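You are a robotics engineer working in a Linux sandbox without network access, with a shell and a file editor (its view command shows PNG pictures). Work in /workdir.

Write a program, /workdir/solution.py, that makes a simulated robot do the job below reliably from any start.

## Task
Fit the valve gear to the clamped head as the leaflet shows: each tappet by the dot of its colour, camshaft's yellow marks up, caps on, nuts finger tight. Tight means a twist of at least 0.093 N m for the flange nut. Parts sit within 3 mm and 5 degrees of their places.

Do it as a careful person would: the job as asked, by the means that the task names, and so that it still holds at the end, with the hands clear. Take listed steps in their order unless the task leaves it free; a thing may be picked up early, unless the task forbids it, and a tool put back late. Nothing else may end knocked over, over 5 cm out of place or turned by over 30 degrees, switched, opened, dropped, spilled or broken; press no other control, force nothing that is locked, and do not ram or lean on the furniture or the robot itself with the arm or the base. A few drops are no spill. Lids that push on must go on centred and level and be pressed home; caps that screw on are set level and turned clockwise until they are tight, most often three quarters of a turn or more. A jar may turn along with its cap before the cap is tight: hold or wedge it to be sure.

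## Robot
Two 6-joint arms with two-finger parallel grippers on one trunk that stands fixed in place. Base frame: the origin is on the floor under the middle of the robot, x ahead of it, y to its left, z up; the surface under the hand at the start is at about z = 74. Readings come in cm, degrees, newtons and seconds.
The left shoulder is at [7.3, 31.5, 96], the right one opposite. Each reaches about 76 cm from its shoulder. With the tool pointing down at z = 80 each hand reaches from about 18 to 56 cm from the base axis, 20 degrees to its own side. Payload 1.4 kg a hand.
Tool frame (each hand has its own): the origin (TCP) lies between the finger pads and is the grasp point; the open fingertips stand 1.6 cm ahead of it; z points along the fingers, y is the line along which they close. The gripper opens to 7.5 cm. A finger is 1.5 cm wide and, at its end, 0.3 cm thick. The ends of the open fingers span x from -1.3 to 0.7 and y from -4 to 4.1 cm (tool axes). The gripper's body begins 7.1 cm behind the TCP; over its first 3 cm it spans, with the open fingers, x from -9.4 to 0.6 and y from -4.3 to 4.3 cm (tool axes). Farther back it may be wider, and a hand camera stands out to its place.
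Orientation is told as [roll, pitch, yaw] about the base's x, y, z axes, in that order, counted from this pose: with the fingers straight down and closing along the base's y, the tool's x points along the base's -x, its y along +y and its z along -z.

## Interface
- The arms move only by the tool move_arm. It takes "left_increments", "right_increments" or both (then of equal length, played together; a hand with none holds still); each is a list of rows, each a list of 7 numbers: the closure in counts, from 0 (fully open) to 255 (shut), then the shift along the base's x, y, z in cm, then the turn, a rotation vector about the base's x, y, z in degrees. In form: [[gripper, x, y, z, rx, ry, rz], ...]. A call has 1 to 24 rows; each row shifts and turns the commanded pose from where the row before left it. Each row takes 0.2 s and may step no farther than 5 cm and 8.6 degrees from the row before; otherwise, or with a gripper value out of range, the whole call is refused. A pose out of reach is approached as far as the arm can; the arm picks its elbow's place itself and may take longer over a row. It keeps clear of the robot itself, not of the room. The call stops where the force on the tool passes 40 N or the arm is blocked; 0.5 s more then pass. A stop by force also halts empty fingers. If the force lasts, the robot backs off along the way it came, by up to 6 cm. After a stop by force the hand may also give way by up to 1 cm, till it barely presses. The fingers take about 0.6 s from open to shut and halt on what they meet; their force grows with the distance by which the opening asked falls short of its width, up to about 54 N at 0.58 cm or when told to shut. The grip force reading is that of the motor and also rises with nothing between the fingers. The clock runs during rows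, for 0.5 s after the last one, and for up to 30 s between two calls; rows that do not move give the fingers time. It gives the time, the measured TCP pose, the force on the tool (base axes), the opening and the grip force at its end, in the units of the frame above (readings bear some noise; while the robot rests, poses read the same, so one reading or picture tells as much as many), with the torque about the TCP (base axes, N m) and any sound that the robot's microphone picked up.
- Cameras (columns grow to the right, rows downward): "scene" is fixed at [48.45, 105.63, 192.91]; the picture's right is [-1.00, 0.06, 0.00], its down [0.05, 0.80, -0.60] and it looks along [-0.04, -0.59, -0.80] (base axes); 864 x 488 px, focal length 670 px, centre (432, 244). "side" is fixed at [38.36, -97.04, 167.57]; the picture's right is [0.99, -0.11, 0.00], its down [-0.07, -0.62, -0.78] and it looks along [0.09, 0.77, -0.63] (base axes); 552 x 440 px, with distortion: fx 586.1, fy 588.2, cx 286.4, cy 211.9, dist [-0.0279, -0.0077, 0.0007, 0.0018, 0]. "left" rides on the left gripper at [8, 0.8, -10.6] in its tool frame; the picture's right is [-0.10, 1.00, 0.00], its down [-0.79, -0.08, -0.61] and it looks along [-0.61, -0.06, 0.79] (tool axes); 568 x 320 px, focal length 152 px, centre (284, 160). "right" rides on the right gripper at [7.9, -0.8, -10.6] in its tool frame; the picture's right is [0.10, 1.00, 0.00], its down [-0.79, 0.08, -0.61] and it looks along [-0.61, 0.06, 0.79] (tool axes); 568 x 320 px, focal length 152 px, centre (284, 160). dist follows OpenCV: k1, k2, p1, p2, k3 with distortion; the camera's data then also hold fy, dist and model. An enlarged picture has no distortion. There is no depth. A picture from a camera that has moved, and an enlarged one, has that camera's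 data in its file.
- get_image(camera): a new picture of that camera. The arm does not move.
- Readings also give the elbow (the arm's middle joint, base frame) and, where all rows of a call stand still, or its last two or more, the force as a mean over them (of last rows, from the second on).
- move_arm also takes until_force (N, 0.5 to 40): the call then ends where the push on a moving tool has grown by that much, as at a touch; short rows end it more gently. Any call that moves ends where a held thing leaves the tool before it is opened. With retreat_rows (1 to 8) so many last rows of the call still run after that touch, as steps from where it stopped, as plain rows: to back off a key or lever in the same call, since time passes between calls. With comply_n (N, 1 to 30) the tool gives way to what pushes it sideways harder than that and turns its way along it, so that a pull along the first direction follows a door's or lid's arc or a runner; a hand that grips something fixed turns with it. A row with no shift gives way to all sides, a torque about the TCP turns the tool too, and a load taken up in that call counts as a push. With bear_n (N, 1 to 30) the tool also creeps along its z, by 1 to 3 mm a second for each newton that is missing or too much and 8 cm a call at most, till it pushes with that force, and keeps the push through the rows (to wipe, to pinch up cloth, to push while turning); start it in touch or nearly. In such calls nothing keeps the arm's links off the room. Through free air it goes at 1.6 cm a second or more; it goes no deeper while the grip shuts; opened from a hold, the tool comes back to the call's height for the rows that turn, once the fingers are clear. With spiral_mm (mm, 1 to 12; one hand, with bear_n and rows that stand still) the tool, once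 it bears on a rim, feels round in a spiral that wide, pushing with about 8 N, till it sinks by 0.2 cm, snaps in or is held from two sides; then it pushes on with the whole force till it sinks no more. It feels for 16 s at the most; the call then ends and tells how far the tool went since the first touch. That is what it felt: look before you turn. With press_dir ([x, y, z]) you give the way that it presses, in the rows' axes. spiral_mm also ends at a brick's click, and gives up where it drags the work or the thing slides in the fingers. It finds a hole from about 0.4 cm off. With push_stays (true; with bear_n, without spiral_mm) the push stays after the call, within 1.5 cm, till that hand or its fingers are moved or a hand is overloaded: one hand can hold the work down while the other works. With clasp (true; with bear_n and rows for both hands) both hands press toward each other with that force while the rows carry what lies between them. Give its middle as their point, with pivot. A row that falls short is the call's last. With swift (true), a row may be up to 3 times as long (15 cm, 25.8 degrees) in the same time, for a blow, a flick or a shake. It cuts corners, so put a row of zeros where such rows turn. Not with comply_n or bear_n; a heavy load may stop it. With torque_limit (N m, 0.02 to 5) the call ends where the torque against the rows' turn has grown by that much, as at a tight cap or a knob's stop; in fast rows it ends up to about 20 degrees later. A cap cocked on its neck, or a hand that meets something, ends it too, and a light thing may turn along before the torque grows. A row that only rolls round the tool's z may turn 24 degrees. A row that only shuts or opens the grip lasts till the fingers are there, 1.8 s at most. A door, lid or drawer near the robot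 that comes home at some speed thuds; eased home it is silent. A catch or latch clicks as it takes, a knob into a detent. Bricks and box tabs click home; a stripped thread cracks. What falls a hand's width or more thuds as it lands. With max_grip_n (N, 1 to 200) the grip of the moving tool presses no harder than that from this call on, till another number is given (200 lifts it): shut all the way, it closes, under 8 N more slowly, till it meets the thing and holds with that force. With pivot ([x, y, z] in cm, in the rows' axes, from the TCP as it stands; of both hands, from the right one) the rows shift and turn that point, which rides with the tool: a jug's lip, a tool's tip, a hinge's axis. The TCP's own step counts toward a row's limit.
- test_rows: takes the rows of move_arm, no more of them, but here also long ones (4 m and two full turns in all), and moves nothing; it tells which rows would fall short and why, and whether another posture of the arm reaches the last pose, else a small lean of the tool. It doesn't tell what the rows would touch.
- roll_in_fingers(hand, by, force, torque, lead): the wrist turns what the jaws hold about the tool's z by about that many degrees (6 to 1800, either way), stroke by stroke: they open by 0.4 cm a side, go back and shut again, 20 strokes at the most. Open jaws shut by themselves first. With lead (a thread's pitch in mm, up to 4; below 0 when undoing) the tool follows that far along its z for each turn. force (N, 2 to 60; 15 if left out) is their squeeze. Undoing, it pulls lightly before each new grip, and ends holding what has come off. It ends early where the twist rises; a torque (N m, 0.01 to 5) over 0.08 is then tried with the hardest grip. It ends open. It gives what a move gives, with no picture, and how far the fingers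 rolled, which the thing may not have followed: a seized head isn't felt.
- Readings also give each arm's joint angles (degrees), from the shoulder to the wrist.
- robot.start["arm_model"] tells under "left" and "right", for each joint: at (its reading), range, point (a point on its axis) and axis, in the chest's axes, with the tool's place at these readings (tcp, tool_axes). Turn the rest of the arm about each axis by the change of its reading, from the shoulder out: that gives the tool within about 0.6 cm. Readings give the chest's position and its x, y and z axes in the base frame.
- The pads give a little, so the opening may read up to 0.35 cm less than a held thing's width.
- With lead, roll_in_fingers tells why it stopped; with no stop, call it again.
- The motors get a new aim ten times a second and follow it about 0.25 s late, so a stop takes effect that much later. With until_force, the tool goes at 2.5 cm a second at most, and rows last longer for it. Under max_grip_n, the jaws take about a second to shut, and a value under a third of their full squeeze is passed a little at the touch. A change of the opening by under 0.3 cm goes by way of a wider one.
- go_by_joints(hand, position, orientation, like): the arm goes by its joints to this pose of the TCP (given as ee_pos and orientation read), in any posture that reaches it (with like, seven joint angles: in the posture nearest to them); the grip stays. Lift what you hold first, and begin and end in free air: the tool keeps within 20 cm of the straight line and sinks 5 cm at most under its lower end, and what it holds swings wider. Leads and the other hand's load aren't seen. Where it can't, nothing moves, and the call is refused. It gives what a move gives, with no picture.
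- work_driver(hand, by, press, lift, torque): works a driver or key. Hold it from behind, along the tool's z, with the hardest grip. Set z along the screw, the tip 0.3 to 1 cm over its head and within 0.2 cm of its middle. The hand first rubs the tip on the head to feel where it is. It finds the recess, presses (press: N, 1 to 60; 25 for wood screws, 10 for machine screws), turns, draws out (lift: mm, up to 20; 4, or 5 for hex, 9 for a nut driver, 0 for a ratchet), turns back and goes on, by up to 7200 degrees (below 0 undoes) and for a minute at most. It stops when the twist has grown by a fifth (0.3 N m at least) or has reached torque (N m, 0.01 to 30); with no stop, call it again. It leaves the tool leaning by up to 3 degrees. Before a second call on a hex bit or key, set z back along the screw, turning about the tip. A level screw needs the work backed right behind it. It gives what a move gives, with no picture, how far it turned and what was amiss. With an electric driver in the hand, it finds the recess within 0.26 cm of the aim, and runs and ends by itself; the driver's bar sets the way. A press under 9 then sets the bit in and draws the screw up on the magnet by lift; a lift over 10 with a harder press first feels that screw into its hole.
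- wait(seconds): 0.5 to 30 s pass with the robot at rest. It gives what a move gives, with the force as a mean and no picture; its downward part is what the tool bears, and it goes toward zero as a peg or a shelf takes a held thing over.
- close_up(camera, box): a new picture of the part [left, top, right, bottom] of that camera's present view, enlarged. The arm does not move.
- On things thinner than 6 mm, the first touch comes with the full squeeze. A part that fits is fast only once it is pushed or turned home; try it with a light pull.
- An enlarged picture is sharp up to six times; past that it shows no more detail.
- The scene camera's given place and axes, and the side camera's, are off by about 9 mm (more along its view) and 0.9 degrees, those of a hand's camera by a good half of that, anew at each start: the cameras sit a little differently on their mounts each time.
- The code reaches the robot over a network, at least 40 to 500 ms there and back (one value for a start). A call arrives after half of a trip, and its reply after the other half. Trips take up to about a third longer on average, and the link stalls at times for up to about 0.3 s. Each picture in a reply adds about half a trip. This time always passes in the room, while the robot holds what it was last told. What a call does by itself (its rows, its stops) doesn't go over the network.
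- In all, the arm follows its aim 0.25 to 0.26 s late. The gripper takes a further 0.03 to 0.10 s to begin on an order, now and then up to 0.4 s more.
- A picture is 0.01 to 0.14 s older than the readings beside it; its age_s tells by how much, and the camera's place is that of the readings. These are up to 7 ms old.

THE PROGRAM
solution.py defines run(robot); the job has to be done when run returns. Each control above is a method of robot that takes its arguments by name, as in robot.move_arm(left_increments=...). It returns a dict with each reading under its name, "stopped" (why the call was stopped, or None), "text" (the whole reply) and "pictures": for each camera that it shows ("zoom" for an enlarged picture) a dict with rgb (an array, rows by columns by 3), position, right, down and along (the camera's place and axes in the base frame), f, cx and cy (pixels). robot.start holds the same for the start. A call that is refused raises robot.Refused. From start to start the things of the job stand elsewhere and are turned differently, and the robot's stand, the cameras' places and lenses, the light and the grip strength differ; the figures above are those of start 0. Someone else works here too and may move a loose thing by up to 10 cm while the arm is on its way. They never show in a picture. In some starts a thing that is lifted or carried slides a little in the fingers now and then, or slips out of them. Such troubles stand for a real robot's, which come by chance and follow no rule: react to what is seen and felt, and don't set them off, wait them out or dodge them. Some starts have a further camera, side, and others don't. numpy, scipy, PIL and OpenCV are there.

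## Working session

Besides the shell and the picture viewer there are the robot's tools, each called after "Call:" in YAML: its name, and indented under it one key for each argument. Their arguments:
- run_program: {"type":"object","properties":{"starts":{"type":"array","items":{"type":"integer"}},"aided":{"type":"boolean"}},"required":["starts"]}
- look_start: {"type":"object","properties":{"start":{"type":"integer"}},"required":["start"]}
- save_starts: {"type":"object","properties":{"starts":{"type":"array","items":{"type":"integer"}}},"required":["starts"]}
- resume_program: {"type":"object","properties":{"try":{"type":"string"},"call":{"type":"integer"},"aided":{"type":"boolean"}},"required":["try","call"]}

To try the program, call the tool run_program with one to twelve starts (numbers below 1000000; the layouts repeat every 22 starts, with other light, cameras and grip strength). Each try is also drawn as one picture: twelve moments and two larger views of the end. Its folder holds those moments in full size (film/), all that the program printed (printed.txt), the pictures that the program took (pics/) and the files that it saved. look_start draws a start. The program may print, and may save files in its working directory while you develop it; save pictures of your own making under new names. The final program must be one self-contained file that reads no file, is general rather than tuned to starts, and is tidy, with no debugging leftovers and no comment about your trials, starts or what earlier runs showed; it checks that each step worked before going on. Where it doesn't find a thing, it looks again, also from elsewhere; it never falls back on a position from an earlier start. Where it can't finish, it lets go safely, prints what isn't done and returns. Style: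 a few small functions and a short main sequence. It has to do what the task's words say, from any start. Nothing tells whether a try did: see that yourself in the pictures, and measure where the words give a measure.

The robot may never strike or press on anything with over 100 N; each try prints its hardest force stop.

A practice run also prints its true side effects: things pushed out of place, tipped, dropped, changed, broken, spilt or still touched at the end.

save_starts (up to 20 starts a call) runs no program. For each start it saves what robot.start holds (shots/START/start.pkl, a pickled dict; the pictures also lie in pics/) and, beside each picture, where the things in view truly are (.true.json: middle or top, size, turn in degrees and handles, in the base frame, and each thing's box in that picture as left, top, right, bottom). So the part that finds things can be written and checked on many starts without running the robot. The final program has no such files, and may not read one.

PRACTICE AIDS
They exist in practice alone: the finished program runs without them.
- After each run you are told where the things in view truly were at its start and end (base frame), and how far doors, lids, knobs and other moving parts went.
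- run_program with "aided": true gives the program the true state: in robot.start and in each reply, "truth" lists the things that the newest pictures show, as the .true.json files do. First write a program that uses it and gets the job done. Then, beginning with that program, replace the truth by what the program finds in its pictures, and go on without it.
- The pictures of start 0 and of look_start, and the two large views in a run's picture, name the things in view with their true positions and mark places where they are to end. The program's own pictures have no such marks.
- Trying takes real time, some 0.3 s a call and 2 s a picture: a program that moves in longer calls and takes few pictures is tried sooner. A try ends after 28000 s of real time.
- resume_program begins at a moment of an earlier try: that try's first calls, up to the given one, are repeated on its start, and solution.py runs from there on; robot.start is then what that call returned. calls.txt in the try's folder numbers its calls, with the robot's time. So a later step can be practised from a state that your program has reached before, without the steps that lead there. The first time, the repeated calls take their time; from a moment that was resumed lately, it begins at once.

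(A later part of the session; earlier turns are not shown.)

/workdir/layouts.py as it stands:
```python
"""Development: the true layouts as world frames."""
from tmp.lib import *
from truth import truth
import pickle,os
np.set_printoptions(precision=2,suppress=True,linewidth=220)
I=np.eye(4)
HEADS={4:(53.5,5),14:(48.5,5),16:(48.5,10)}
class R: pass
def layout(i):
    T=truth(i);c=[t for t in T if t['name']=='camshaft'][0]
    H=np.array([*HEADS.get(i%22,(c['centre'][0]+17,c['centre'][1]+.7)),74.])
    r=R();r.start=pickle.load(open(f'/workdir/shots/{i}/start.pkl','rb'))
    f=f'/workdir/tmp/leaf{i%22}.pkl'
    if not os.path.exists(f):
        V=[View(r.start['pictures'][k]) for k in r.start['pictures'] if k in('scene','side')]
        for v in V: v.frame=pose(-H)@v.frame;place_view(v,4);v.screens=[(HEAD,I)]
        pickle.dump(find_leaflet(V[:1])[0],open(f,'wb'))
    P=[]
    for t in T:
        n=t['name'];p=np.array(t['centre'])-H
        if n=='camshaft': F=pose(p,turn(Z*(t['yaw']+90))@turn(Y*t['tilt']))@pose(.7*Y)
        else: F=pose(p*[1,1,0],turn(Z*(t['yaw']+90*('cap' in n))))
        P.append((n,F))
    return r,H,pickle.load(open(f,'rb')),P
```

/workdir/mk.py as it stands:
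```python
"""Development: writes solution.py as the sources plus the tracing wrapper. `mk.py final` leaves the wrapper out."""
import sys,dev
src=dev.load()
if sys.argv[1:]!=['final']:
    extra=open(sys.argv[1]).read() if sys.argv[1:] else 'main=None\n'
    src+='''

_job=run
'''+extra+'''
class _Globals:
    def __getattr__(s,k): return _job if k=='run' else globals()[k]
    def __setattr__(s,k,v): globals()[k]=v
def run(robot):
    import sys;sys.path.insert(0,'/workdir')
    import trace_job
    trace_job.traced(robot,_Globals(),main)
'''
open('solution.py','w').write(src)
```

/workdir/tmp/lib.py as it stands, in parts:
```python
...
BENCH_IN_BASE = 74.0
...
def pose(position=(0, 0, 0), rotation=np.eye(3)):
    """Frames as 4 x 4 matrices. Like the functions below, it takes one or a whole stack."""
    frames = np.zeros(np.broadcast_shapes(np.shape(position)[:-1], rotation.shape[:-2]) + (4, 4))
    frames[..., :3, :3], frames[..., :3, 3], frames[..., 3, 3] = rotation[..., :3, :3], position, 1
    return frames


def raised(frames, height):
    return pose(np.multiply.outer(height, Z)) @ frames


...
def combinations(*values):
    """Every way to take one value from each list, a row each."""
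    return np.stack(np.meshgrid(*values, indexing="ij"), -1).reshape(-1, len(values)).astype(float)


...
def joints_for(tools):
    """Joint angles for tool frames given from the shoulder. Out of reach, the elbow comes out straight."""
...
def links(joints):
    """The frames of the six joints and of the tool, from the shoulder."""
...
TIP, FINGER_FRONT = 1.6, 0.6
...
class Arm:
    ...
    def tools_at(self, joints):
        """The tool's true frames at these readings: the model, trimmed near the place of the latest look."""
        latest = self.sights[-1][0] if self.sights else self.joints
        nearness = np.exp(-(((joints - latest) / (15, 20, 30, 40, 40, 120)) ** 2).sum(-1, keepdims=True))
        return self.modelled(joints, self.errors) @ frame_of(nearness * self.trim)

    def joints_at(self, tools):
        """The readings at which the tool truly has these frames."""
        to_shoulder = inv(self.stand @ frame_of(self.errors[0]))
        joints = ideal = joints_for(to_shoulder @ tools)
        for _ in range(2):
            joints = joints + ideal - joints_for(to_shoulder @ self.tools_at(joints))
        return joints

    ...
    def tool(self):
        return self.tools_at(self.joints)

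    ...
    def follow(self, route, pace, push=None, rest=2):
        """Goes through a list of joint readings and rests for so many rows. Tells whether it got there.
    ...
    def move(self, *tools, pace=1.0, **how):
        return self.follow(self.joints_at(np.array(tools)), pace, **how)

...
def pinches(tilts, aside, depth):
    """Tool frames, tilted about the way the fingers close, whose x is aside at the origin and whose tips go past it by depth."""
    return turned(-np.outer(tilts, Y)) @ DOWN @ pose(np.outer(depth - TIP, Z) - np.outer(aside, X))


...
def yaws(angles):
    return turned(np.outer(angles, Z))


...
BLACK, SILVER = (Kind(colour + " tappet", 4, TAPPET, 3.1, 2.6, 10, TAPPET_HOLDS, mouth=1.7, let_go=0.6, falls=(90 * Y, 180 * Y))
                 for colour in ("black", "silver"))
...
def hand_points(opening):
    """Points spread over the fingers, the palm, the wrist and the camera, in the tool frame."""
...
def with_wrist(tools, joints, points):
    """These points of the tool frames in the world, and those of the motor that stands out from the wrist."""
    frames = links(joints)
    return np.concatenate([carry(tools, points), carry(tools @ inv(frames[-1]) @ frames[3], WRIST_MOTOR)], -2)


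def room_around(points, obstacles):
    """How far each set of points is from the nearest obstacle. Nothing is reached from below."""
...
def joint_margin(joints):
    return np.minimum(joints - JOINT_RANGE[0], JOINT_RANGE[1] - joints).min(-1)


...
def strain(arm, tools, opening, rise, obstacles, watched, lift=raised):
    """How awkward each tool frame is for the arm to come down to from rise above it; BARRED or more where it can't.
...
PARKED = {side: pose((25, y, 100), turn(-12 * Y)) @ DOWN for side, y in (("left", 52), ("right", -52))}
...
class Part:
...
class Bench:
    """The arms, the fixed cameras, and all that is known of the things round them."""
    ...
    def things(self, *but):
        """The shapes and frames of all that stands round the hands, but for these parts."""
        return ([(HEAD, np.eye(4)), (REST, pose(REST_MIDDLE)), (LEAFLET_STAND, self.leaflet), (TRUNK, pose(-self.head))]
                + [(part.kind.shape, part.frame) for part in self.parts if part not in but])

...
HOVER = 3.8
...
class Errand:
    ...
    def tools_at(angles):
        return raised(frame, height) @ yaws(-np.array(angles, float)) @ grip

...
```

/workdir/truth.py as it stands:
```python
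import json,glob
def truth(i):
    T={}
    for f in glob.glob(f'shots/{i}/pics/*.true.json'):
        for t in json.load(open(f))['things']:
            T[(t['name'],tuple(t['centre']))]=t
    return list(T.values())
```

Call:
run_program:
  starts: [18,40,62,84,106,128]

```text
start 18: the program ran to its end; ended at 234 s after 164 calls; force stops 0; side effects: none; picture: runs/038_start18/film.png
truly, at the start (base frame, cm): camshaft middle [31.5, -20.7, 77.9], turned -90.0 degrees; silver tappet middle [37.4, -2.1, 75.3], turned 124.0 degrees; black tappet middle [26.5, 10.8, 75.3], turned 84.0 degrees; black tappet middle [48.5, 5.6, 75.3], turned -10.0 degrees; silver tappet middle [32.4, 7.3, 75.3], turned -64.0 degrees; silver tappet middle [56.3, 17.7, 75.3], turned 61.0 degrees; black tappet middle [42.6, 10.7, 75.3], turned 32.0 degrees; black tappet middle [74.4, 6.7, 75.3], turned 109.0 degrees; silver tappet middle [57.5, 6.3, 75.3], turned 125.0 degrees; camshaft cap middle [60.5, -49.5, 75.0], turned -22.0 degrees; camshaft cap middle [49.1, -56.5, 75.0], turned -33.0 degrees; camshaft cap middle [49.8, -67.1, 75.0], turned -156.0 degrees; flange nut middle [47.5, -46.0, 74.7], turned 155.0 degrees; flange nut middle [40.2, -43.4, 74.7], turned -53.0 degrees; flange nut middle [42.6, -50.3, 74.7], turned -75.0 degrees; flange nut middle [37.6, -56.4, 74.7], turned 107.0 degrees
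truly, at the end (base frame, cm): camshaft middle [31.5, -20.7, 77.9], turned -90.0 degrees; silver tappet middle [37.4, -2.1, 75.3], turned 124.0 degrees; black tappet middle [26.5, 10.8, 75.3], turned 84.0 degrees; black tappet middle [48.5, 5.6, 75.3], turned -10.0 degrees; silver tappet middle [32.4, 7.3, 75.3], turned -64.0 degrees; silver tappet middle [56.3, 17.7, 75.3], turned 61.0 degrees; black tappet middle [42.6, 10.7, 75.3], turned 32.0 degrees; black tappet middle [80.9, 5.7, 75.6], turned 70.0 degrees; silver tappet middle [57.5, 6.3, 75.3], turned 125.0 degrees; camshaft cap middle [60.5, -49.5, 75.0], turned -22.0 degrees; camshaft cap middle [49.1, -56.5, 75.0], turned -33.0 degrees; camshaft cap middle [49.8, -67.1, 75.0], turned -156.0 degrees; flange nut middle [47.5, -46.0, 74.7], turned 155.0 degrees; flange nut middle [40.2, -43.4, 74.7], turned -53.0 degrees; flange nut middle [42.6, -50.3, 74.7], turned -75.0 degrees; flange nut middle [37.6, -56.4, 74.7], turned 107.0 degrees
116 black tappet at x = 0, y = 11.9: it stood differently from how it had seemed
126 black tappet at x = 0, y = 11.9: the fingers didn't close on it properly
164 black tappet at x = 0, y = 11.9: no hand could reach one
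164 black tappet at x = 0, y = 11.9: no hand could reach one
164 black tappet at x = 0, y = 11.9: no hand could reach one
164 black tappet at x = 0, y = 11.9: no hand could reach one
164 black tappet at x = 0, y = 11.9: no hand could reach one
164 black tappet at x = 0, y = 11.9: no hand could reach one
164 black tappet at x = 0, y = 11.9: no hand could reach one
164 black tappet at x = 0, y = 11.9: no hand could reach one
164 black tappet at x = 0, y = 11.9: no hand could reach one
164 black tappet at x = 0, y = 11.9: no hand could reach one
164 black tappet at x = 0, y = 11.9: no hand could reach one
164 black tappet at x = 0, y = 11.9: no hand could reach one
164 black tappet at x = 0, y = 11.9: no hand could reach one
164 black tappet at x = 0, y = 11.9: no hand could reach one
164 black tappet at x = 0, y = 11.9: no hand could reach one
164 black tappet at x = 0, y = 11.9: no hand could reach one
164 black tappet at x = 0, y = 11.9: no hand could reach one
164 black tappet at x = 0, y = 11.9: no hand could reach one

start 40: the program ran to its end; ended at 234 s after 115 calls; force stops 0; side effects: none; picture: runs/038_start40/film.png
truly, at the start (base frame, cm): camshaft middle [31.5, -20.7, 77.9], turned -90.0 degrees; silver tappet middle [37.4, -2.1, 75.3], turned 124.0 degrees; black tappet middle [26.5, 10.7, 75.3], turned 84.0 degrees; black tappet middle [48.5, 5.6, 75.3], turned -10.0 degrees; silver tappet middle [32.4, 7.3, 75.3], turned -64.0 degrees; silver tappet middle [56.3, 17.7, 75.3], turned 61.0 degrees; black tappet middle [42.6, 10.7, 75.3], turned 31.0 degrees; black tappet middle [74.4, 6.7, 75.3], turned 109.0 degrees; silver tappet middle [57.5, 6.3, 75.3], turned 125.0 degrees; camshaft cap middle [60.4, -49.6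, 75.0], turned -22.0 degrees; camshaft cap middle [49.1, -56.5, 75.0], turned -33.0 degrees; camshaft cap middle [49.8, -67.1, 75.0], turned -156.0 degrees; flange nut middle [47.5, -46.0, 74.7], turned 155.0 degrees; flange nut middle [40.2, -43.5, 74.7], turned -53.0 degrees; flange nut middle [42.6, -50.3, 74.7], turned -75.0 degrees; flange nut middle [37.6, -56.4, 74.7], turned 107.0 degrees
truly, at the end (base frame, cm): camshaft middle [31.5, -20.7, 77.9], turned -90.0 degrees; silver tappet middle [37.4, -2.1, 75.3], turned 124.0 degrees; black tappet middle [26.5, 10.7, 75.3], turned 84.0 degrees; black tappet middle [48.5, 5.6, 75.3], turned -10.0 degrees; silver tappet middle [32.4, 7.3, 75.3], turned -64.0 degrees; silver tappet middle [56.3, 17.7, 75.3], turned 61.0 degrees; black tappet middle [42.6, 10.7, 75.3], turned 31.0 degrees; black tappet middle [75.7, 5.5, 75.3], turned 111.0 degrees; silver tappet middle [57.5, 6.3, 75.3], turned 125.0 degrees; camshaft cap middle [60.4, -49.6, 75.0], turned -22.0 degrees; camshaft cap middle [49.1, -56.5, 75.0], turned -33.0 degrees; camshaft cap middle [49.8, -67.1, 75.0], turned -156.0 degrees; flange nut middle [47.5, -46.0, 74.7], turned 155.0 degrees; flange nut middle [40.2, -43.5, 74.7], turned -53.0 degrees; flange nut middle [42.6, -50.3, 74.7], turned -75.0 degrees; flange nut middle [37.6, -56.4, 74.7], turned 107.0 degrees
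93 black tappet at x = 0, y = 11.9: no hand could reach one
93 black tappet at x = 0, y = 11.9: no hand could reach one
96 black tappet at x = 0, y = 11.9: it stood differently from how it had seemed
97 black tappet at x = 0, y = 11.9: no hand could reach one
98 black tappet at x = 0, y = 11.9: no hand could reach one
110 black tappet at x = 0, y = 11.9: the fingers didn't close on it properly
115 black tappet at x = 0, y = 11.9: no hand could reach one
115 black tappet at x = 0, y = 11.9: no hand could reach one
115 black tappet at x = 0, y = 11.9: no hand could reach one
115 black tappet at x = 0, y = 11.9: no hand could reach one
115 black tappet at x = 0, y = 11.9: no hand could reach one
115 black tappet at x = 0, y = 11.9: no hand could reach one
115 black tappet at x = 0, y = 11.9: no hand could reach one
115 black tappet at x = 0, y = 11.9: no hand could reach one
115 black tappet at x = 0, y = 11.9: no hand could reach one
115 black tappet at x = 0, y = 11.9: no hand could reach one
115 black tappet at x = 0, y = 11.9: no hand could reach one
115 black tappet at x = 0, y = 11.9: no hand could reach one
115 black tappet at x = 0, y = 11.9: no hand could reach one
115 black tappet at x = 0, y = 11.9: no hand could reach one

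start 62: the program ran to its end; ended at 214 s after 104 calls; force stops 0; side effects: none; picture: runs/038_start62/film.png
truly, at the start (base frame, cm): camshaft middle [31.5, -20.7, 77.9], turned -90.0 degrees; silver tappet middle [37.4, -2.1, 75.3], turned 124.0 degrees; black tappet middle [26.5, 10.8, 75.3], turned 84.0 degrees; black tappet middle [48.5, 5.6, 75.3], turned -10.0 degrees; silver tappet middle [32.4, 7.3, 75.3], turned -64.0 degrees; silver tappet middle [56.3, 17.7, 75.3], turned 61.0 degrees; black tappet middle [42.6, 10.7, 75.3], turned 32.0 degrees; black tappet middle [74.4, 6.7, 75.3], turned 109.0 degrees; silver tappet middle [57.5, 6.3, 75.3], turned 125.0 degrees; camshaft cap middle [60.5, -49.5, 75.0], turned -22.0 degrees; camshaft cap middle [49.1, -56.5, 75.0], turned -33.0 degrees; camshaft cap middle [49.8, -67.1, 75.0], turned -156.0 degrees; flange nut middle [47.5, -46.0, 74.7], turned 155.0 degrees; flange nut middle [40.2, -43.4, 74.7], turned -53.0 degrees; flange nut middle [42.6, -50.3, 74.7], turned -75.0 degrees; flange nut middle [37.6, -56.4, 74.7], turned 107.0 degrees
truly, at the end (base frame, cm): camshaft middle [31.5, -20.7, 77.9], turned -90.0 degrees; silver tappet middle [37.4, -2.1, 75.3], turned 124.0 degrees; black tappet middle [26.5, 10.8, 75.3], turned 84.0 degrees; black tappet middle [48.5, 5.6, 75.3], turned -10.0 degrees; silver tappet middle [32.4, 7.3, 75.3], turned -64.0 degrees; silver tappet middle [56.3, 17.7, 75.3], turned 61.0 degrees; black tappet middle [42.6, 10.7, 75.3], turned 32.0 degrees; black tappet middle [76.6, 7.2, 75.3], turned 148.0 degrees; silver tappet middle [57.5, 6.3, 75.3], turned 125.0 degrees; camshaft cap middle [60.5, -49.5, 75.0], turned -22.0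 degrees; camshaft cap middle [49.1, -56.5, 75.0], turned -33.0 degrees; camshaft cap middle [49.8, -67.1, 75.0], turned -156.0 degrees; flange nut middle [47.5, -46.0, 74.7], turned 155.0 degrees; flange nut middle [40.2, -43.4, 74.7], turned -53.0 degrees; flange nut middle [42.6, -50.3, 74.7], turned -75.0 degrees; flange nut middle [37.6, -56.4, 74.7], turned 107.0 degrees
84 black tappet at x = 0, y = 11.9: no hand could reach one
88 black tappet at x = 0, y = 11.9: it stood differently from how it had seemed
99 black tappet at x = 0, y = 11.9: the fingers didn't close on it properly
104 black tappet at x = 0, y = 11.9: no hand could reach one
104 black tappet at x = 0, y = 11.9: no hand could reach one
104 black tappet at x = 0, y = 11.9: no hand could reach one
104 black tappet at x = 0, y = 11.9: no hand could reach one
104 black tappet at x = 0, y = 11.9: no hand could reach one
104 black tappet at x = 0, y = 11.9: no hand could reach one
104 black tappet at x = 0, y = 11.9: no hand could reach one
104 black tappet at x = 0, y = 11.9: no hand could reach one
104 black tappet at x = 0, y = 11.9: no hand could reach one
104 black tappet at x = 0, y = 11.9: no hand could reach one
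104 black tappet at x = 0, y = 11.9: no hand could reach one
104 black tappet at x = 0, y = 11.9: no hand could reach one
104 black tappet at x = 0, y = 11.9: no hand could reach one
104 black tappet at x = 0, y = 11.9: no hand could reach one
104 black tappet at x = 0, y = 11.9: no hand could reach one
104 black tappet at x = 0, y = 11.9: no hand could reach one
104 black tappet at x = 0, y = 11.9: no hand could reach one

start 84: the program ran to its end; ended at 191 s after 119 calls; force stops 0; side effects: none; picture: runs/038_start84/film.png
truly, at the start (base frame, cm): camshaft middle [31.5, -20.7, 77.9], turned -90.0 degrees; silver tappet middle [37.4, -2.1, 75.3], turned 124.0 degrees; black tappet middle [26.5, 10.7, 75.3], turned 84.0 degrees; black tappet middle [48.5, 5.6, 75.3], turned -10.0 degrees; silver tappet middle [32.4, 7.3, 75.3], turned -64.0 degrees; silver tappet middle [56.3, 17.7, 75.3], turned 61.0 degrees; black tappet middle [42.6, 10.7, 75.3], turned 31.0 degrees; black tappet middle [74.4, 6.7, 75.3], turned 109.0 degrees; silver tappet middle [57.5, 6.3, 75.3], turned 125.0 degrees; camshaft cap middle [60.4, -49.6, 75.0], turned -22.0 degrees; camshaft cap middle [49.1, -56.5, 75.0], turned -33.0 degrees; camshaft cap middle [49.8, -67.1, 75.0], turned -156.0 degrees; flange nut middle [47.5, -46.0, 74.7], turned 155.0 degrees; flange nut middle [40.2, -43.5, 74.7], turned -53.0 degrees; flange nut middle [42.6, -50.3, 74.7], turned -75.0 degrees; flange nut middle [37.6, -56.4, 74.7], turned 107.0 degrees
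truly, at the end (base frame, cm): camshaft middle [31.5, -20.7, 77.9], turned -90.0 degrees; silver tappet middle [37.4, -2.1, 75.3], turned 124.0 degrees; black tappet middle [26.5, 10.7, 75.3], turned 84.0 degrees; black tappet middle [48.5, 5.6, 75.3], turned -10.0 degrees; silver tappet middle [32.4, 7.3, 75.3], turned -64.0 degrees; silver tappet middle [56.3, 17.7, 75.3], turned 61.0 degrees; black tappet middle [42.6, 10.7, 75.3], turned 31.0 degrees; black tappet middle [78.2, 6.3, 75.3], turned 35.0 degrees; silver tappet middle [57.5, 6.3, 75.3], turned 125.0 degrees; camshaft cap middle [60.4, -49.6, 75.0], turned -22.0 degrees; camshaft cap middle [49.1, -56.5, 75.0], turned -33.0 degrees; camshaft cap middle [49.8, -67.1, 75.0], turned -156.0 degrees; flange nut middle [47.5, -46.0, 74.7], turned 155.0 degrees; flange nut middle [40.2, -43.5, 74.7], turned -53.0 degrees; flange nut middle [42.6, -50.3, 74.7], turned -75.0 degrees; flange nut middle [37.6, -56.4, 74.7], turned 107.0 degrees
96 black tappet at x = 0, y = 11.9: it stood differently from how it had seemed
114 black tappet at x = 0, y = 11.9: the fingers didn't close on it properly
119 black tappet at x = 0, y = 11.9: no hand could reach one
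119 black tappet at x = 0, y = 11.9: no hand could reach one
119 black tappet at x = 0, y = 11.9: no hand could reach one
119 black tappet at x = 0, y = 11.9: no hand could reach one
119 black tappet at x = 0, y = 11.9: no hand could reach one
119 black tappet at x = 0, y = 11.9: no hand could reach one
119 black tappet at x = 0, y = 11.9: no hand could reach one
119 black tappet at x = 0, y = 11.9: no hand could reach one
119 black tappet at x = 0, y = 11.9: no hand could reach one
119 black tappet at x = 0, y = 11.9: no hand could reach one
119 black tappet at x = 0, y = 11.9: no hand could reach one
119 black tappet at x = 0, y = 11.9: no hand could reach one
119 black tappet at x = 0, y = 11.9: no hand could reach one
119 black tappet at x = 0, y = 11.9: no hand could reach one
119 black tappet at x = 0, y = 11.9: no hand could reach one
119 black tappet at x = 0, y = 11.9: no hand could reach one
119 black tappet at x = 0, y = 11.9: no hand could reach one
119 black tappet at x = 0, y = 11.9: no hand could reach one

start 106: the program ran to its end; ended at 236 s after 118 calls; force stops 0; side effects: none; picture: runs/038_start106/film.png
truly, at the start (base frame, cm): camshaft middle [31.5, -20.7, 77.9], turned -90.0 degrees; silver tappet middle [37.4, -2.1, 75.3], turned 124.0 degrees; black tappet middle [26.5, 10.8, 75.3], turned 84.0 degrees; black tappet middle [48.5, 5.6, 75.3], turned -10.0 degrees; silver tappet middle [32.4, 7.3, 75.3], turned -64.0 degrees; silver tappet middle [56.3, 17.7, 75.3], turned 61.0 degrees; black tappet middle [42.6, 10.7, 75.3], turned 32.0 degrees; black tappet middle [74.4, 6.7, 75.3], turned 109.0 degrees; silver tappet middle [57.5, 6.3, 75.3], turned 125.0 degrees; camshaft cap middle [60.5, -49.5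, 75.0], turned -22.0 degrees; camshaft cap middle [49.1, -56.5, 75.0], turned -33.0 degrees; camshaft cap middle [49.8, -67.1, 75.0], turned -156.0 degrees; flange nut middle [47.5, -46.0, 74.7], turned 155.0 degrees; flange nut middle [40.2, -43.4, 74.7], turned -53.0 degrees; flange nut middle [42.6, -50.3, 74.7], turned -75.0 degrees; flange nut middle [37.6, -56.4, 74.7], turned 107.0 degrees
truly, at the end (base frame, cm): camshaft middle [31.5, -20.7, 77.9], turned -90.0 degrees; silver tappet middle [37.4, -2.1, 75.3], turned 124.0 degrees; black tappet middle [26.5, 10.8, 75.3], turned 84.0 degrees; black tappet middle [48.5, 5.6, 75.3], turned -10.0 degrees; silver tappet middle [32.4, 7.3, 75.3], turned -64.0 degrees; silver tappet middle [56.3, 17.7, 75.3], turned 61.0 degrees; black tappet middle [42.6, 10.7, 75.3], turned 32.0 degrees; black tappet middle [76.3, 7.0, 75.3], turned 121.0 degrees; silver tappet middle [57.7, 6.8, 75.3], turned 122.0 degrees; camshaft cap middle [60.5, -49.5, 75.0], turned -22.0 degrees; camshaft cap middle [49.1, -56.5, 75.0], turned -33.0 degrees; camshaft cap middle [49.8, -67.1, 75.0], turned -156.0 degrees; flange nut middle [47.5, -46.0, 74.7], turned 155.0 degrees; flange nut middle [40.2, -43.4, 74.7], turned -53.0 degrees; flange nut middle [42.6, -50.3, 74.7], turned -75.0 degrees; flange nut middle [37.6, -56.4, 74.7], turned 107.0 degrees
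94 black tappet at x = 0, y = 11.9: it stood differently from how it had seemed
113 black tappet at x = 0, y = 11.9: the fingers didn't close on it properly
118 black tappet at x = 0, y = 11.9: no hand could reach one
118 black tappet at x = 0, y = 11.9: no hand could reach one
118 black tappet at x = 0, y = 11.9: no hand could reach one
118 black tappet at x = 0, y = 11.9: no hand could reach one
118 black tappet at x = 0, y = 11.9: no hand could reach one
118 black tappet at x = 0, y = 11.9: no hand could reach one
118 black tappet at x = 0, y = 11.9: no hand could reach one
118 black tappet at x = 0, y = 11.9: no hand could reach one
118 black tappet at x = 0, y = 11.9: no hand could reach one
118 black tappet at x = 0, y = 11.9: no hand could reach one
118 black tappet at x = 0, y = 11.9: no hand could reach one
118 black tappet at x = 0, y = 11.9: no hand could reach one
118 black tappet at x = 0, y = 11.9: no hand could reach one
118 black tappet at x = 0, y = 11.9: no hand could reach one
118 black tappet at x = 0, y = 11.9: no hand could reach one
118 black tappet at x = 0, y = 11.9: no hand could reach one
118 black tappet at x = 0, y = 11.9: no hand could reach one
118 black tappet at x = 0, y = 11.9: no hand could reach one

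start 128: the program ran to its end; ended at 198 s after 155 calls; force stops 0; side effects: none; picture: runs/038_start128/film.png
truly, at the start (base frame, cm): camshaft middle [31.5, -20.7, 77.9], turned -90.0 degrees; silver tappet middle [37.4, -2.1, 75.3], turned 124.0 degrees; black tappet middle [26.5, 10.8, 75.3], turned 84.0 degrees; black tappet middle [48.5, 5.6, 75.3], turned -10.0 degrees; silver tappet middle [32.4, 7.3, 75.3], turned -64.0 degrees; silver tappet middle [56.3, 17.7, 75.3], turned 61.0 degrees; black tappet middle [42.6, 10.7, 75.3], turned 32.0 degrees; black tappet middle [74.4, 6.7, 75.3], turned 109.0 degrees; silver tappet middle [57.5, 6.3, 75.3], turned 125.0 degrees; camshaft cap middle [60.5, -49.5, 75.0], turned -22.0 degrees; camshaft cap middle [49.1, -56.5, 75.0], turned -33.0 degrees; camshaft cap middle [49.8, -67.1, 75.0], turned -156.0 degrees; flange nut middle [47.5, -46.0, 74.7], turned 155.0 degrees; flange nut middle [40.2, -43.4, 74.7], turned -53.0 degrees; flange nut middle [42.6, -50.3, 74.7], turned -75.0 degrees; flange nut middle [37.6, -56.4, 74.7], turned 107.0 degrees
truly, at the end (base frame, cm): camshaft middle [31.5, -20.7, 77.9], turned -90.0 degrees; silver tappet middle [37.4, -2.1, 75.3], turned 124.0 degrees; black tappet middle [26.5, 10.8, 75.3], turned 84.0 degrees; black tappet middle [48.5, 5.6, 75.3], turned -10.0 degrees; silver tappet middle [32.4, 7.3, 75.3], turned -64.0 degrees; silver tappet middle [56.3, 17.7, 75.3], turned 61.0 degrees; black tappet middle [42.6, 10.7, 75.3], turned 32.0 degrees; black tappet middle [77.0, 5.1, 75.3], turned 163.0 degrees; silver tappet middle [57.5, 6.3, 75.3], turned 125.0 degrees; camshaft cap middle [60.5, -49.5, 75.0], turned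 -22.0 degrees; camshaft cap middle [49.1, -56.5, 75.0], turned -33.0 degrees; camshaft cap middle [49.8, -67.1, 75.0], turned -156.0 degrees; flange nut middle [47.5, -46.0, 74.7], turned 155.0 degrees; flange nut middle [40.2, -43.4, 74.7], turned -53.0 degrees; flange nut middle [42.6, -50.3, 74.7], turned -75.0 degrees; flange nut middle [37.6, -56.4, 74.7], turned 107.0 degrees
119 black tappet at x = 0, y = 11.9: it stood differently from how it had seemed
130 black tappet at x = 0, y = 11.9: the fingers didn't close on it properly
155 black tappet at x = 0, y = 11.9: no hand could reach one
155 black tappet at x = 0, y = 11.9: no hand could reach one
155 black tappet at x = 0, y = 11.9: no hand could reach one
155 black tappet at x = 0, y = 11.9: no hand could reach one
155 black tappet at x = 0, y = 11.9: no hand could reach one
155 black tappet at x = 0, y = 11.9: no hand could reach one
155 black tappet at x = 0, y = 11.9: no hand could reach one
155 black tappet at x = 0, y = 11.9: no hand could reach one
155 black tappet at x = 0, y = 11.9: no hand could reach one
155 black tappet at x = 0, y = 11.9: no hand could reach one
155 black tappet at x = 0, y = 11.9: no hand could reach one
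155 black tappet at x = 0, y = 11.9: no hand could reach one
155 black tappet at x = 0, y = 11.9: no hand could reach one
155 black tappet at x = 0, y = 11.9: no hand could reach one
155 black tappet at x = 0, y = 11.9: no hand could reach one
155 black tappet at x = 0, y = 11.9: no hand could reach one
155 black tappet at x = 0, y = 11.9: no hand could reach one
155 black tappet at x = 0, y = 11.9: no hand could reach one
```

```bash
cd /workdir; for s in 18 40 62 84 106 128; do echo == $s; grep -v "identify\|survey\|no hand" runs/038_start$s/log.txt | awk '!/DE/ || $(NF-1)<1000' | cut -c1-170 | head -22; done
```

```text
== 18
53 66s set up [ 48.57 -21.5   74.  ] [ 22.51   0.94  -0.     0.     0.   -17.3 ] ['s', 'b', 'b', 's', 's', 'b', 'b', 's']
113 142s SEAT black tappet at x = 0, y = 11.9
113 142s    DE [170.56   0.26   0.67  -0.14  59.48   0.28] 8.9 60
113 142s  PICK left black tappet lie 0 [ 25.92  26.78  -0.05   0.     0.   170.  ] loose lean 59 [-18.  89.  24.  11.  -3.  -3.]
116 163s   measure True [-0.35 -0.04  0.07  0.    0.   -0.  ] 0.76 lie 0 rival 0.76
116 163s   picked RAISED [4.44]
116 163s ## black tappet at x = 0, y = 11.9: it stood differently from how it had seemed
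117 166s    DE [171.35   0.53   0.74  -0.59  59.42   0.3 ] 11.7 60
117 166s  PICK left black tappet lie 0 [ 26.27  26.77   0.02   0.     0.   170.  ] loose lean 59 [-18.  88.  25.  10.  -2.  -3.]
120 182s   measure True [ 0.03  0.16 -0.    0.    0.   -0.  ] 0.76 lie 0 rival 0.76
122 185s   measure True [-0.13  0.06  0.07  0.    0.   -0.  ] 0.77 lie 0 rival 0.00
125 189s   glide  3 [-0.07 -0.08  0.05]
126 191s   picked RAISED [0.0]
126 191s ## black tappet at x = 0, y = 11.9: the fingers didn't close on it properly
164 232s FAILED black tappet at x = 0, y = 11.9 real 1042 cpu 405
164 232s end real 1042 cpu 405
== 40
50 68s set up [ 49.06 -19.17  74.  ] [ 22.25   0.34   0.    -0.    -0.   -17.46] ['s', 'b', 'b', 's', 's', 'b', 'b', 's']
93 126s SEAT black tappet at x = 0, y = 11.9
93 126s    DE [173.84   0.48   0.9   -0.46  58.72   0.31] 9.7 60
93 126s  PICK left black tappet lie 0 [ 25.91  26.73  -0.05   0.     0.   170.  ] loose lean 59 [-18.  89.  23.  11.   1.  -5.]
96 169s   measure True [-0.43 -0.17 -0.03  0.    0.    0.  ] 0.73 lie 0 rival 0.73
96 169s   picked RAISED [4.51]
96 169s ## black tappet at x = 0, y = 11.9: it stood differently from how it had seemed
99 198s    DE [144.16  26.94   0.4   -0.7   54.59   0.29] 19.6 60
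99 198s  PICK left black tappet lie 0 [ 26.36  26.82  -0.07   0.     0.   170.  ] loose lean 59 [-17.  88.  28.   8. -10.  33.]
102 214s   measure True [ 0.03  0.16 -0.02  0.    0.    0.  ] 0.71 lie 0 rival 0.71
104 217s   measure True [-0.04 -0.07  0.08  0.    0.    0.  ] 0.71 lie 0 rival 0.00
109 224s   glide  5 [ 0.05  0.05 -0.04]
110 225s   picked RAISED [0.0]
110 225s ## black tappet at x = 0, y = 11.9: the fingers didn't close on it properly
115 234s FAILED black tappet at x = 0, y = 11.9 real 896 cpu 272
115 234s end real 896 cpu 272
== 62
51 80s set up [ 49.21 -18.75  74.  ] [ 22.58   0.97   0.     0.    -0.   -17.47] ['s', 'b', 'b', 's', 's', 'b', 'b', 's']
84 86s SEAT black tappet at x = 0, y = 11.9
84 86s    DE [171.47  -1.69   0.84  -0.37  58.21   0.17] 8.9 60
84 86s  PICK left black tappet lie 0 [ 25.95  26.78  -0.05   0.     0.   170.  ] loose lean 58 [-17.  89.  24.  12.  -3.  -5.]
88 170s   measure True [-0.62  0.37  0.05  0.    0.   -0.  ] 0.71 lie 0 rival 0.71
88 170s   picked RAISED [4.5]
88 170s ## black tappet at x = 0, y = 11.9: it stood differently from how it had seemed
89 174s    DE [-153.23  -29.99    0.4    -0.72   54.37    0.36] 21.6 60
89 174s  PICK left black tappet lie 0 [ 26.5   26.31  -0.     0.     0.   170.  ] loose lean 60 [-20.  88.  28.   8.  13. -49.]
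92 191s   measure True [ 0.06 -0.2   0.02  0.    0.    0.  ] 0.70 lie 0 rival 0.71
94 194s   measure True [0.12 0.05 0.07 0.   0.   0.  ] 0.72 lie 0 rival 0.00
98 202s   glide  4 [ 0.02 -0.03  0.1 ]
99 203s   picked RAISED [0.0]
99 203s ## black tappet at x = 0, y = 11.9: the fingers didn't close on it properly
104 212s FAILED black tappet at x = 0, y = 11.9 real 874 cpu 265
104 212s end real 874 cpu 265
== 84
52 67s set up [ 48.13 -20.    74.  ] [ 22.39   0.33   0.    -0.     0.   -17.76] ['s', 'b', 'b', 's', 's', 'b', 'b', 's']
92 72s SEAT black tappet at x = 0, y = 11.9
92 72s    DE [171.38   0.17   0.83  -0.25  58.94   0.39] 8.4 60
92 72s  PICK left black tappet lie 0 [ 25.96  27.    -0.14   0.     0.   170.  ] loose lean 59 [-18.  89.  24.  11.  -2.  -3.]
96 141s   measure True [-0.48  0.46  0.14  0.    0.   -0.  ] 0.73 lie 0 rival 0.73
96 141s   picked RAISED [4.51]
96 141s ## black tappet at x = 0, y = 11.9: it stood differently from how it had seemed
97 144s    DE [170.62  -0.03   0.65  -0.48  59.86   0.27] 11.5 60
97 144s  PICK left black tappet lie 0 [ 26.36  26.46   0.     0.     0.   170.  ] loose lean 60 [-18.  89.  24.  10.  -3.  -3.]
100 162s   measure True [ 0.02 -0.05 -0.02  0.    0.   -0.  ] 0.72 lie 0 rival 0.72
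102 165s   measure True [-0.14 -0.01  0.06  0.    0.   -0.  ] 0.78 lie 0 rival 0.00
113 181s   glide  11 [-0.32 -0.04  0.01]
114 182s   picked RAISED [0.0]
114 182s ## black tappet at x = 0, y = 11.9: the fingers didn't close on it properly
119 190s FAILED black tappet at x = 0, y = 11.9 real 947 cpu 309
119 190s end real 947 cpu 309
== 106
51 82s set up [ 48.82 -18.85  74.  ] [ 22.4    0.4    0.    -0.     0.   -17.68] ['s', 'b', 'b', 's', 's', 'b', 'b', 's']
90 89s SEAT black tappet at x = 0, y = 11.9
90 89s    DE [-152.51  -25.75    0.52   -0.6    54.82    0.38] 16.8 60
90 89s  PICK left black tappet lie 0 [ 25.94  26.83  -0.07   0.     0.   170.  ] loose lean 59 [-20.  89.  25.  12.  16. -46.]
94 176s   measure True [-0.34  0.07  0.11  0.    0.    0.  ] 0.77 lie 0 rival 0.77
94 176s   picked RAISED [4.48]
94 176s ## black tappet at x = 0, y = 11.9: it stood differently from how it had seemed
95 180s    DE [-152.64  -27.6     0.55   -0.69   54.66    0.37] 17.8 60
95 180s  PICK left black tappet lie 0 [ 26.26  26.71   0.04   0.     0.   170.  ] loose lean 59 [-20.  90.  24.  11.  15. -47.]
98 198s   measure True [-0.03 -0.12 -0.02  0.    0.   -0.  ] 0.74 lie 0 rival 0.74
100 202s   measure True [-0.01  0.18  0.04  0.    0.    0.  ] 0.75 lie 0 rival 0.00
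112 224s   glide  12 [-0.05  0.07  0.03]
113 225s   picked RAISED [0.0]
113 225s ## black tappet at x = 0, y = 11.9: the fingers didn't close on it properly
118 234s FAILED black tappet at x = 0, y = 11.9 real 990 cpu 315
118 234s end real 990 cpu 315
== 128
51 64s set up [ 50.42 -18.63  74.  ] [ 22.53   1.04   0.    -0.    -0.   -17.62] ['s', 'b', 'b', 's', 's', 'b', 'b', 's']
116 130s SEAT black tappet at x = 0, y = 11.9
116 130s    DE [173.15   0.01   0.77  -0.24  59.02   0.35] 8.6 60
116 130s  PICK left black tappet lie 0 [ 25.96  27.02  -0.14   0.     0.   170.  ] loose lean 59 [-18.  89.  23.  11.  -0.  -5.]
119 156s   measure True [-0.55  0.19  0.18  0.    0.   -0.  ] 0.69 lie 0 rival 0.70
119 156s   picked RAISED [4.47]
119 156s ## black tappet at x = 0, y = 11.9: it stood differently from how it had seemed
120 159s    DE [148.61  25.27   0.59  -0.62  54.95   0.35] 15.7 60
120 159s  PICK left black tappet lie 0 [ 26.46  26.73   0.04   0.     0.   170.  ] loose lean 59 [-18.  90.  23.  11.  -7.  29.]
123 173s   measure True [ 0.11  0.41  0.05  0.    0.   -0.  ] 0.74 lie 0 rival 0.73
125 176s   measure True [-0.11 -0.28  0.02  0.    0.   -0.  ] 0.74 lie 0 rival 0.00
129 181s   glide  4 [-0.1  -0.04 -0.01]
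130 182s   picked RAISED [0.0]
130 182s ## black tappet at x = 0, y = 11.9: the fingers didn't close on it properly
155 191s FAILED black tappet at x = 0, y = 11.9 real 937 cpu 309
155 191s end real 937 cpu 309
```

```bash
cd /workdir; cat > x7.py <<'E'
def main(robot):
    b=Bench(robot);a=b.arms[0]
    a.move(raised(a.tool,BENCH_IN_BASE+27-a.tool[2,3]),PARKED[a.side],pace=4)
    a.follow([np.array([10,60,50,10,0,0.])],4)
    a.follow([np.array([10,74,36,10,0,0.])],2)
    for e in (30,26,24,22,21,20,19,18,17,16,15,14,18,24,30):
        j=np.array([10,92-e/2,e,28-e/2,0,0.]);T=a.tools_at(j)
        a.follow([j],1)
        log(e,robot.last['left_joint angles'],a.joints,(a.tool-T)[:3,3],'r %.2f'%norm((a.tool-a.stand)[:2,3]),'aim',joints_for(links(a.aim)[-1]),a.force,[l for l in robot.last['text'].split('\n') if 'allow' in l])
E
python3 mk.py x7.py
```

```text
(no output)
```

Call:
run_program:
  starts: [18]

```text
start 18: the program ran to its end; ended at 34 s after 18 calls; force stops 0; side effects: none; picture: runs/039_start18/film.png
truly, at the start (base frame, cm): camshaft middle [31.5, -20.7, 77.9], turned -90.0 degrees; silver tappet middle [37.4, -2.1, 75.3], turned 124.0 degrees; black tappet middle [26.5, 10.8, 75.3], turned 84.0 degrees; black tappet middle [48.5, 5.6, 75.3], turned -10.0 degrees; silver tappet middle [32.4, 7.3, 75.3], turned -64.0 degrees; silver tappet middle [56.3, 17.7, 75.3], turned 61.0 degrees; black tappet middle [42.6, 10.7, 75.3], turned 32.0 degrees; black tappet middle [74.4, 6.7, 75.3], turned 109.0 degrees; silver tappet middle [57.5, 6.3, 75.3], turned 125.0 degrees; camshaft cap middle [60.5, -49.5, 75.0], turned -22.0 degrees; camshaft cap middle [49.1, -56.5, 75.0], turned -33.0 degrees; camshaft cap middle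 [49.8, -67.1, 75.0], turned -156.0 degrees; flange nut middle [47.5, -46.0, 74.7], turned 155.0 degrees; flange nut middle [40.2, -43.4, 74.7], turned -53.0 degrees; flange nut middle [42.6, -50.3, 74.7], turned -75.0 degrees; flange nut middle [37.6, -56.4, 74.7], turned 107.0 degrees
truly, at the end (base frame, cm): camshaft middle [31.5, -20.7, 77.9], turned -90.0 degrees; silver tappet middle [37.4, -2.1, 75.3], turned 124.0 degrees; black tappet middle [26.5, 10.8, 75.3], turned 84.0 degrees; black tappet middle [48.5, 5.6, 75.3], turned -10.0 degrees; silver tappet middle [32.4, 7.3, 75.3], turned -64.0 degrees; silver tappet middle [56.3, 17.7, 75.3], turned 61.0 degrees; black tappet middle [42.6, 10.7, 75.3], turned 32.0 degrees; black tappet middle [74.4, 6.7, 75.3], turned 109.0 degrees; silver tappet middle [57.5, 6.3, 75.3], turned 125.0 degrees; camshaft cap middle [60.5, -49.5, 75.0], turned -22.0 degrees; camshaft cap middle [49.1, -56.5, 75.0], turned -33.0 degrees; camshaft cap middle [49.8, -67.1, 75.0], turned -156.0 degrees; flange nut middle [47.5, -46.0, 74.7], turned 155.0 degrees; flange nut middle [40.2, -43.4, 74.7], turned -53.0 degrees; flange nut middle [42.6, -50.3, 74.7], turned -75.0 degrees; flange nut middle [37.6, -56.4, 74.7], turned 107.0 degrees
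```

```bash
cd /workdir; cut -c1-330 runs/039_start18/log.txt
```

```text
4 12s 30 [-10.0, 77.0, 0.0, 30.0, 11.8, 89.9, 0.0] [ 9.94 77.09 29.81 11.9  -0.14  0.02] [ 0.35 -0.05  0.4 ] r 71.85 aim [ 9.81 77.34 29.72 12.4   0.1  -0.18] [-7.5 -0.4  0.5] ["left joints allow a turn about the tool's z of: [120.0, -120.0]"]
5 13s 26 [-10.1, 78.6, 0.0, 27.5, 14.0, 90.1, 0.0] [10.13 78.74 27.28 14.08  0.16 -0.03] [-0.1   0.19 -0.36] r 71.68 aim [10.11 79.1  26.74 14.53  0.31 -0.22] [ 0.7  0.2 -0.5] ["left joints allow a turn about the tool's z of: [120.0, -120.0]"]
6 14s 24 [-10.0, 80.4, 0.0, 24.1, 16.6, 89.8, 0.1] [ 9.95 80.58 23.6  16.92 -0.17 -0.08] [-0.24 -0.16 -0.7 ] r 71.57 aim [ 9.81 80.69 23.57 16.81 -0.32 -0.15] [ 5.1  1.4 -1.2] ["left joints allow a turn about the tool's z of: [120.0, -120.0]"]
7 16s 22 [-10.1, 79.2, 0.0, 25.5, 14.7, 89.9, -0.1] [10.11 79.33 25.13 14.93  0.01  0.05] [0.01 0.14 0.31] r 71.94 aim [10.08 80.11 24.04 15.72  0.2   0.18] [-6.9 -2.5 -0.1] ["left joints allow a turn about the tool's z of: [120.0, -120.0]"]
8 17s 21 [-10.0, 82.2, 0.0, 19.0, 18.3, 90.0, 0.0] [ 9.95 82.22 18.92 18.36  0.05  0.03] [ 0.17 -0.01  0.43] r 72.10 aim [ 9.82 82.28 19.39 18.27  0.22 -0.  ] [ 2.2  0.8 -0.5] ["left joints allow a turn about the tool's z of: [120.0, -120.0]"]
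9 19s 20 [-10.0, 82.0, 0.0, 20.0, 18.3, 90.0, 0.0] [10.02 82.39 19.21 18.7  -0.    0.06] [-0.07  0.01 -0.1 ] r 71.90 aim [10.   81.99 19.6  18.32  0.02 -0.06] [ 1.7 -0.1 -0.1] ["left joints allow a turn about the tool's z of: [120.0, -120.0]"]
10 20s 19 [-10.0, 82.2, 0.0, 18.0, 18.4, 90.0, 0.0] [10.02 82.43 17.64 18.53 -0.11  0.06] [0.34 0.06 1.12] r 72.33 aim [ 9.95 82.51 17.9  18.35 -0.05 -0.16] [-4.2 -0.4  1.1] ["left joints allow a turn about the tool's z of: [120.0, -120.0]"]
11 22s 18 [-10.0, 82.4, 0.0, 21.7, 17.7, 90.0, 0.1] [ 9.96 82.47 21.63 17.7   0.   -0.13] [-0.49 -0.14 -1.7 ] r 71.50 aim [ 9.85 82.91 20.69 18.26  0.2  -0.29] [-0.6  0.3 -0.6] ["left joints allow a turn about the tool's z of: [120.0, -120.0]"]
12 23s 17 [-10.0, 82.2, 0.0, 17.9, 19.0, 90.2, -0.1] [ 9.96 82.4  17.61 19.08  0.25  0.03] [0.16 0.05 1.01] r 72.19 aim [ 9.96 83.01 17.28 19.38  0.37  0.2 ] [-5.8 -0.5  1.2] ["left joints allow a turn about the tool's z of: [30.0, -30.0]"]
13 25s 16 [-10.0, 83.9, 0.0, 17.8, 19.4, 89.9, -0.2] [10.03 84.66 16.16 20.29 -0.08  0.17] [-0.26 -0.02 -1.01] r 71.78 aim [10.12 84.74 15.96 20.37 -0.26  0.21] [ 3.4  0.1 -0.7] ["left joints allow a turn about the tool's z of: [120.0, -120.0]"]
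14 26s 15 [-10.0, 82.3, 0.0, 17.5, 19.2, 89.9, 0.1] [10.03 82.75 16.53 19.72 -0.15 -0.08] [0.18 0.02 1.23] r 72.22 aim [10.04 83.09 15.92 20.13 -0.06 -0.26] [-4.6 -0.8  1.6] ["left joints allow a turn about the tool's z of: [40.0, -40.0]"]
15 28s 14 [-9.9, 86.2, 0.0, 15.5, 20.6, 90.0, -0.1] [ 9.95 85.72 16.47 20.01 -0.03  0.08] [-0.5  -0.15 -2.43] r 71.53 aim [ 9.88 85.78 15.58 20.48  0.18  0.1 ] [ 1.4  0.1 -1.3] ["left joints allow a turn about the tool's z of: [120.0, -120.0]"]
16 30s 18 [-10.0, 81.8, 0.0, 15.9, 18.7, 90.2, 0.1] [10.05 82.45 14.71 19.23  0.12 -0.11] [0.76 0.23 3.13] r 72.79 aim [10.09 82.34 15.85 18.99  0.29 -0.28] [-2.5  0.   1.1] ["left joints allow a turn about the tool's z of: [40.0, -110.0]"]
17 32s 24 [-9.9, 85.9, 0.0, 17.5, 20.9, 90.0, 0.0] [ 9.91 85.96 17.54 20.9  -0.03 -0.05] [-0.9  -0.28 -3.89] r 70.90 aim [ 9.85 83.89 19.63 19.26 -0.19  0.1 ] [ 4.2  1.3 -3.8] ["left joints allow a turn about the tool's z of: [120.0, -120.0]"]
18 34s 30 [-10.1, 75.9, 0.0, 29.8, 12.9, 90.0, 0.0] [10.04 76.07 29.59 12.94  0.04 -0.08] [0.29 0.11 1.47] r 71.82 aim [10.18 76.07 29.86 12.79 -0.07  0.15] [-7.8 -1.1 -0.9] ["left joints allow a turn about the tool's z of: [110.0, -120.0]"]
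18 34s end real 22 cpu 1
```

```bash
cd /workdir; cat > tmp/sweep.py <<'E'
import sys;sys.path.insert(0,'/workdir')
from layouts import *
import tmp.lib as lib,time
r,H,L,P=layout(18);b=Bench(r);b.head=H;b.leaflet=L
for a in b.arms: a.stand=pose(-H)@a.stand;a.joints=a.joints_at(pose(-H)@PARKED[a.side])
a=b.arms[0]
for dx in (1.5,2.5,3.5):
  for side in (-1,1):
    p=Part(BLACK,pose((25.9+dx*.94,26.7-dx*.33,0)));b.parts=[p]
    x,y,_=p.frame[:3,3]-a.stand[:3,3]
    hook,lean,roll,h=combinations(np.arange(0,41,2.5),np.arange(55,75,2),np.arange(50,111,10),(1.4,1.8,2.2)).T
    heads=yaws(np.degrees(np.arctan2(y,x))+side*hook)
    tools=heads@pose(np.outer(h,Z)-side*1.55*Y)@pinches(lean,0,0)@yaws(side*roll)@pose((-FINGER_FRONT,0,.7-TIP))
    n=heads[:,:3,1]*side
    print('x axis . n',(tools[:,:3,0]*n).sum(1).mean().round(2))
    c0=strain(a,pose(-.9*n)@tools,0,HOVER,b.things(),p.frame[:3,3])
    c1=strain(a,pose(7*n)@tools,0,HOVER,b.things(p),p.frame[:3,3])
    c=np.maximum(c0,c1)
    for hk in np.unique(hook):
        k=np.where(hook==hk,c,np.inf).argmin()
        if c[k]<1000: print(dx,side,hk,'%.1f %.1f'%(c0[k],c1[k]),lean[k],roll[k],h[k],a.joints_at(tools[k]).round(),'gain %.1f'%(norm((x,y))-norm(np.array((x,y))+7*n[k,:2])))
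E
python3 tmp/sweep.py
```

```text
x axis . n 0.93
x axis . n 0.93
x axis . n 0.93
x axis . n 0.93
x axis . n 0.93
x axis . n 0.93
```

```bash
cd /workdir; cat >> tmp/sweep.py <<'E'
    if dx==1.5:
      j=a.joints_at(tools)
      for hk in (0,5,10,15,20):
        m=np.where(hook==hk,joint_margin(j),-99);k=m.argmax()
        rm=room_around(with_wrist(tools,j,hand_points(0)),b.things(p))
        k2=np.where((hook==hk)&(rm>0.1),joint_margin(j),-99).argmax()
        print(side,hk,j[k].round(),lean[k],roll[k],h[k],rm[k].round(2),'| free:',j[k2].round(),lean[k2],roll[k2],h[k2],rm[k2].round(2),c0[k2],c1[k2])
E
python3 tmp/sweep.py | grep -v axis
```

```text
-1 0 [-53.  61.  85. -22.  30. -68.] 61.0 50.0 1.4 -6.46 | free: [-52.  61.  79. -10.  27. -71.] 55.0 50.0 1.4 -6.37 7465.758200047226 6688.162395836675
-1 5 [-51.  60.  83. -17.  23. -66.] 57.0 50.0 1.8 -6.0 | free: [-52.  61.  79. -10.  27. -71.] 55.0 50.0 1.4 -6.37 7465.758200047226 6688.162395836675
-1 10 [-50.  59.  81. -14.  17. -62.] 55.0 50.0 2.2 -5.57 | free: [-52.  61.  79. -10.  27. -71.] 55.0 50.0 1.4 -6.37 7465.758200047226 6688.162395836675
-1 15 [-48.  60.  81. -15.  12. -58.] 55.0 50.0 2.2 -5.57 | free: [-52.  61.  79. -10.  27. -71.] 55.0 50.0 1.4 -6.37 7465.758200047226 6688.162395836675
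-1 20 [-47.  60.  83. -19.   7. -54.] 57.0 50.0 2.2 -5.6 | free: [-52.  61.  79. -10.  27. -71.] 55.0 50.0 1.4 -6.37 7465.758200047226 6688.162395836675
1 0 [-63.  75.  60. -17.  41.  31.] 69.0 50.0 2.2 -5.78 | free: [-61.  80.  39.  15.  34.  22.] 55.0 50.0 1.4 -6.1 7092.498209188852 7465.758200047226
1 5 [-65.  80.  53. -18.  48.  30.] 73.0 50.0 2.2 -5.86 | free: [-61.  80.  39.  15.  34.  22.] 55.0 50.0 1.4 -6.1 7092.498209188852 7465.758200047226
1 10 [-65.  85.  41.  -8.  53.  26.] 73.0 50.0 2.2 -5.86 | free: [-61.  80.  39.  15.  34.  22.] 55.0 50.0 1.4 -6.1 7092.498209188852 7465.758200047226
1 15 [-62.  90.  14.  39.  44.   7.] 55.0 50.0 2.2 -5.57 | free: [-61.  80.  39.  15.  34.  22.] 55.0 50.0 1.4 -6.1 7092.498209188852 7465.758200047226
1 20 [-63.  91.  14.  43.  47.   1.] 55.0 50.0 1.4 -6.37 | free: [-61.  80.  39.  15.  34.  22.] 55.0 50.0 1.4 -6.1 7092.498209188852 7465.758200047226
```

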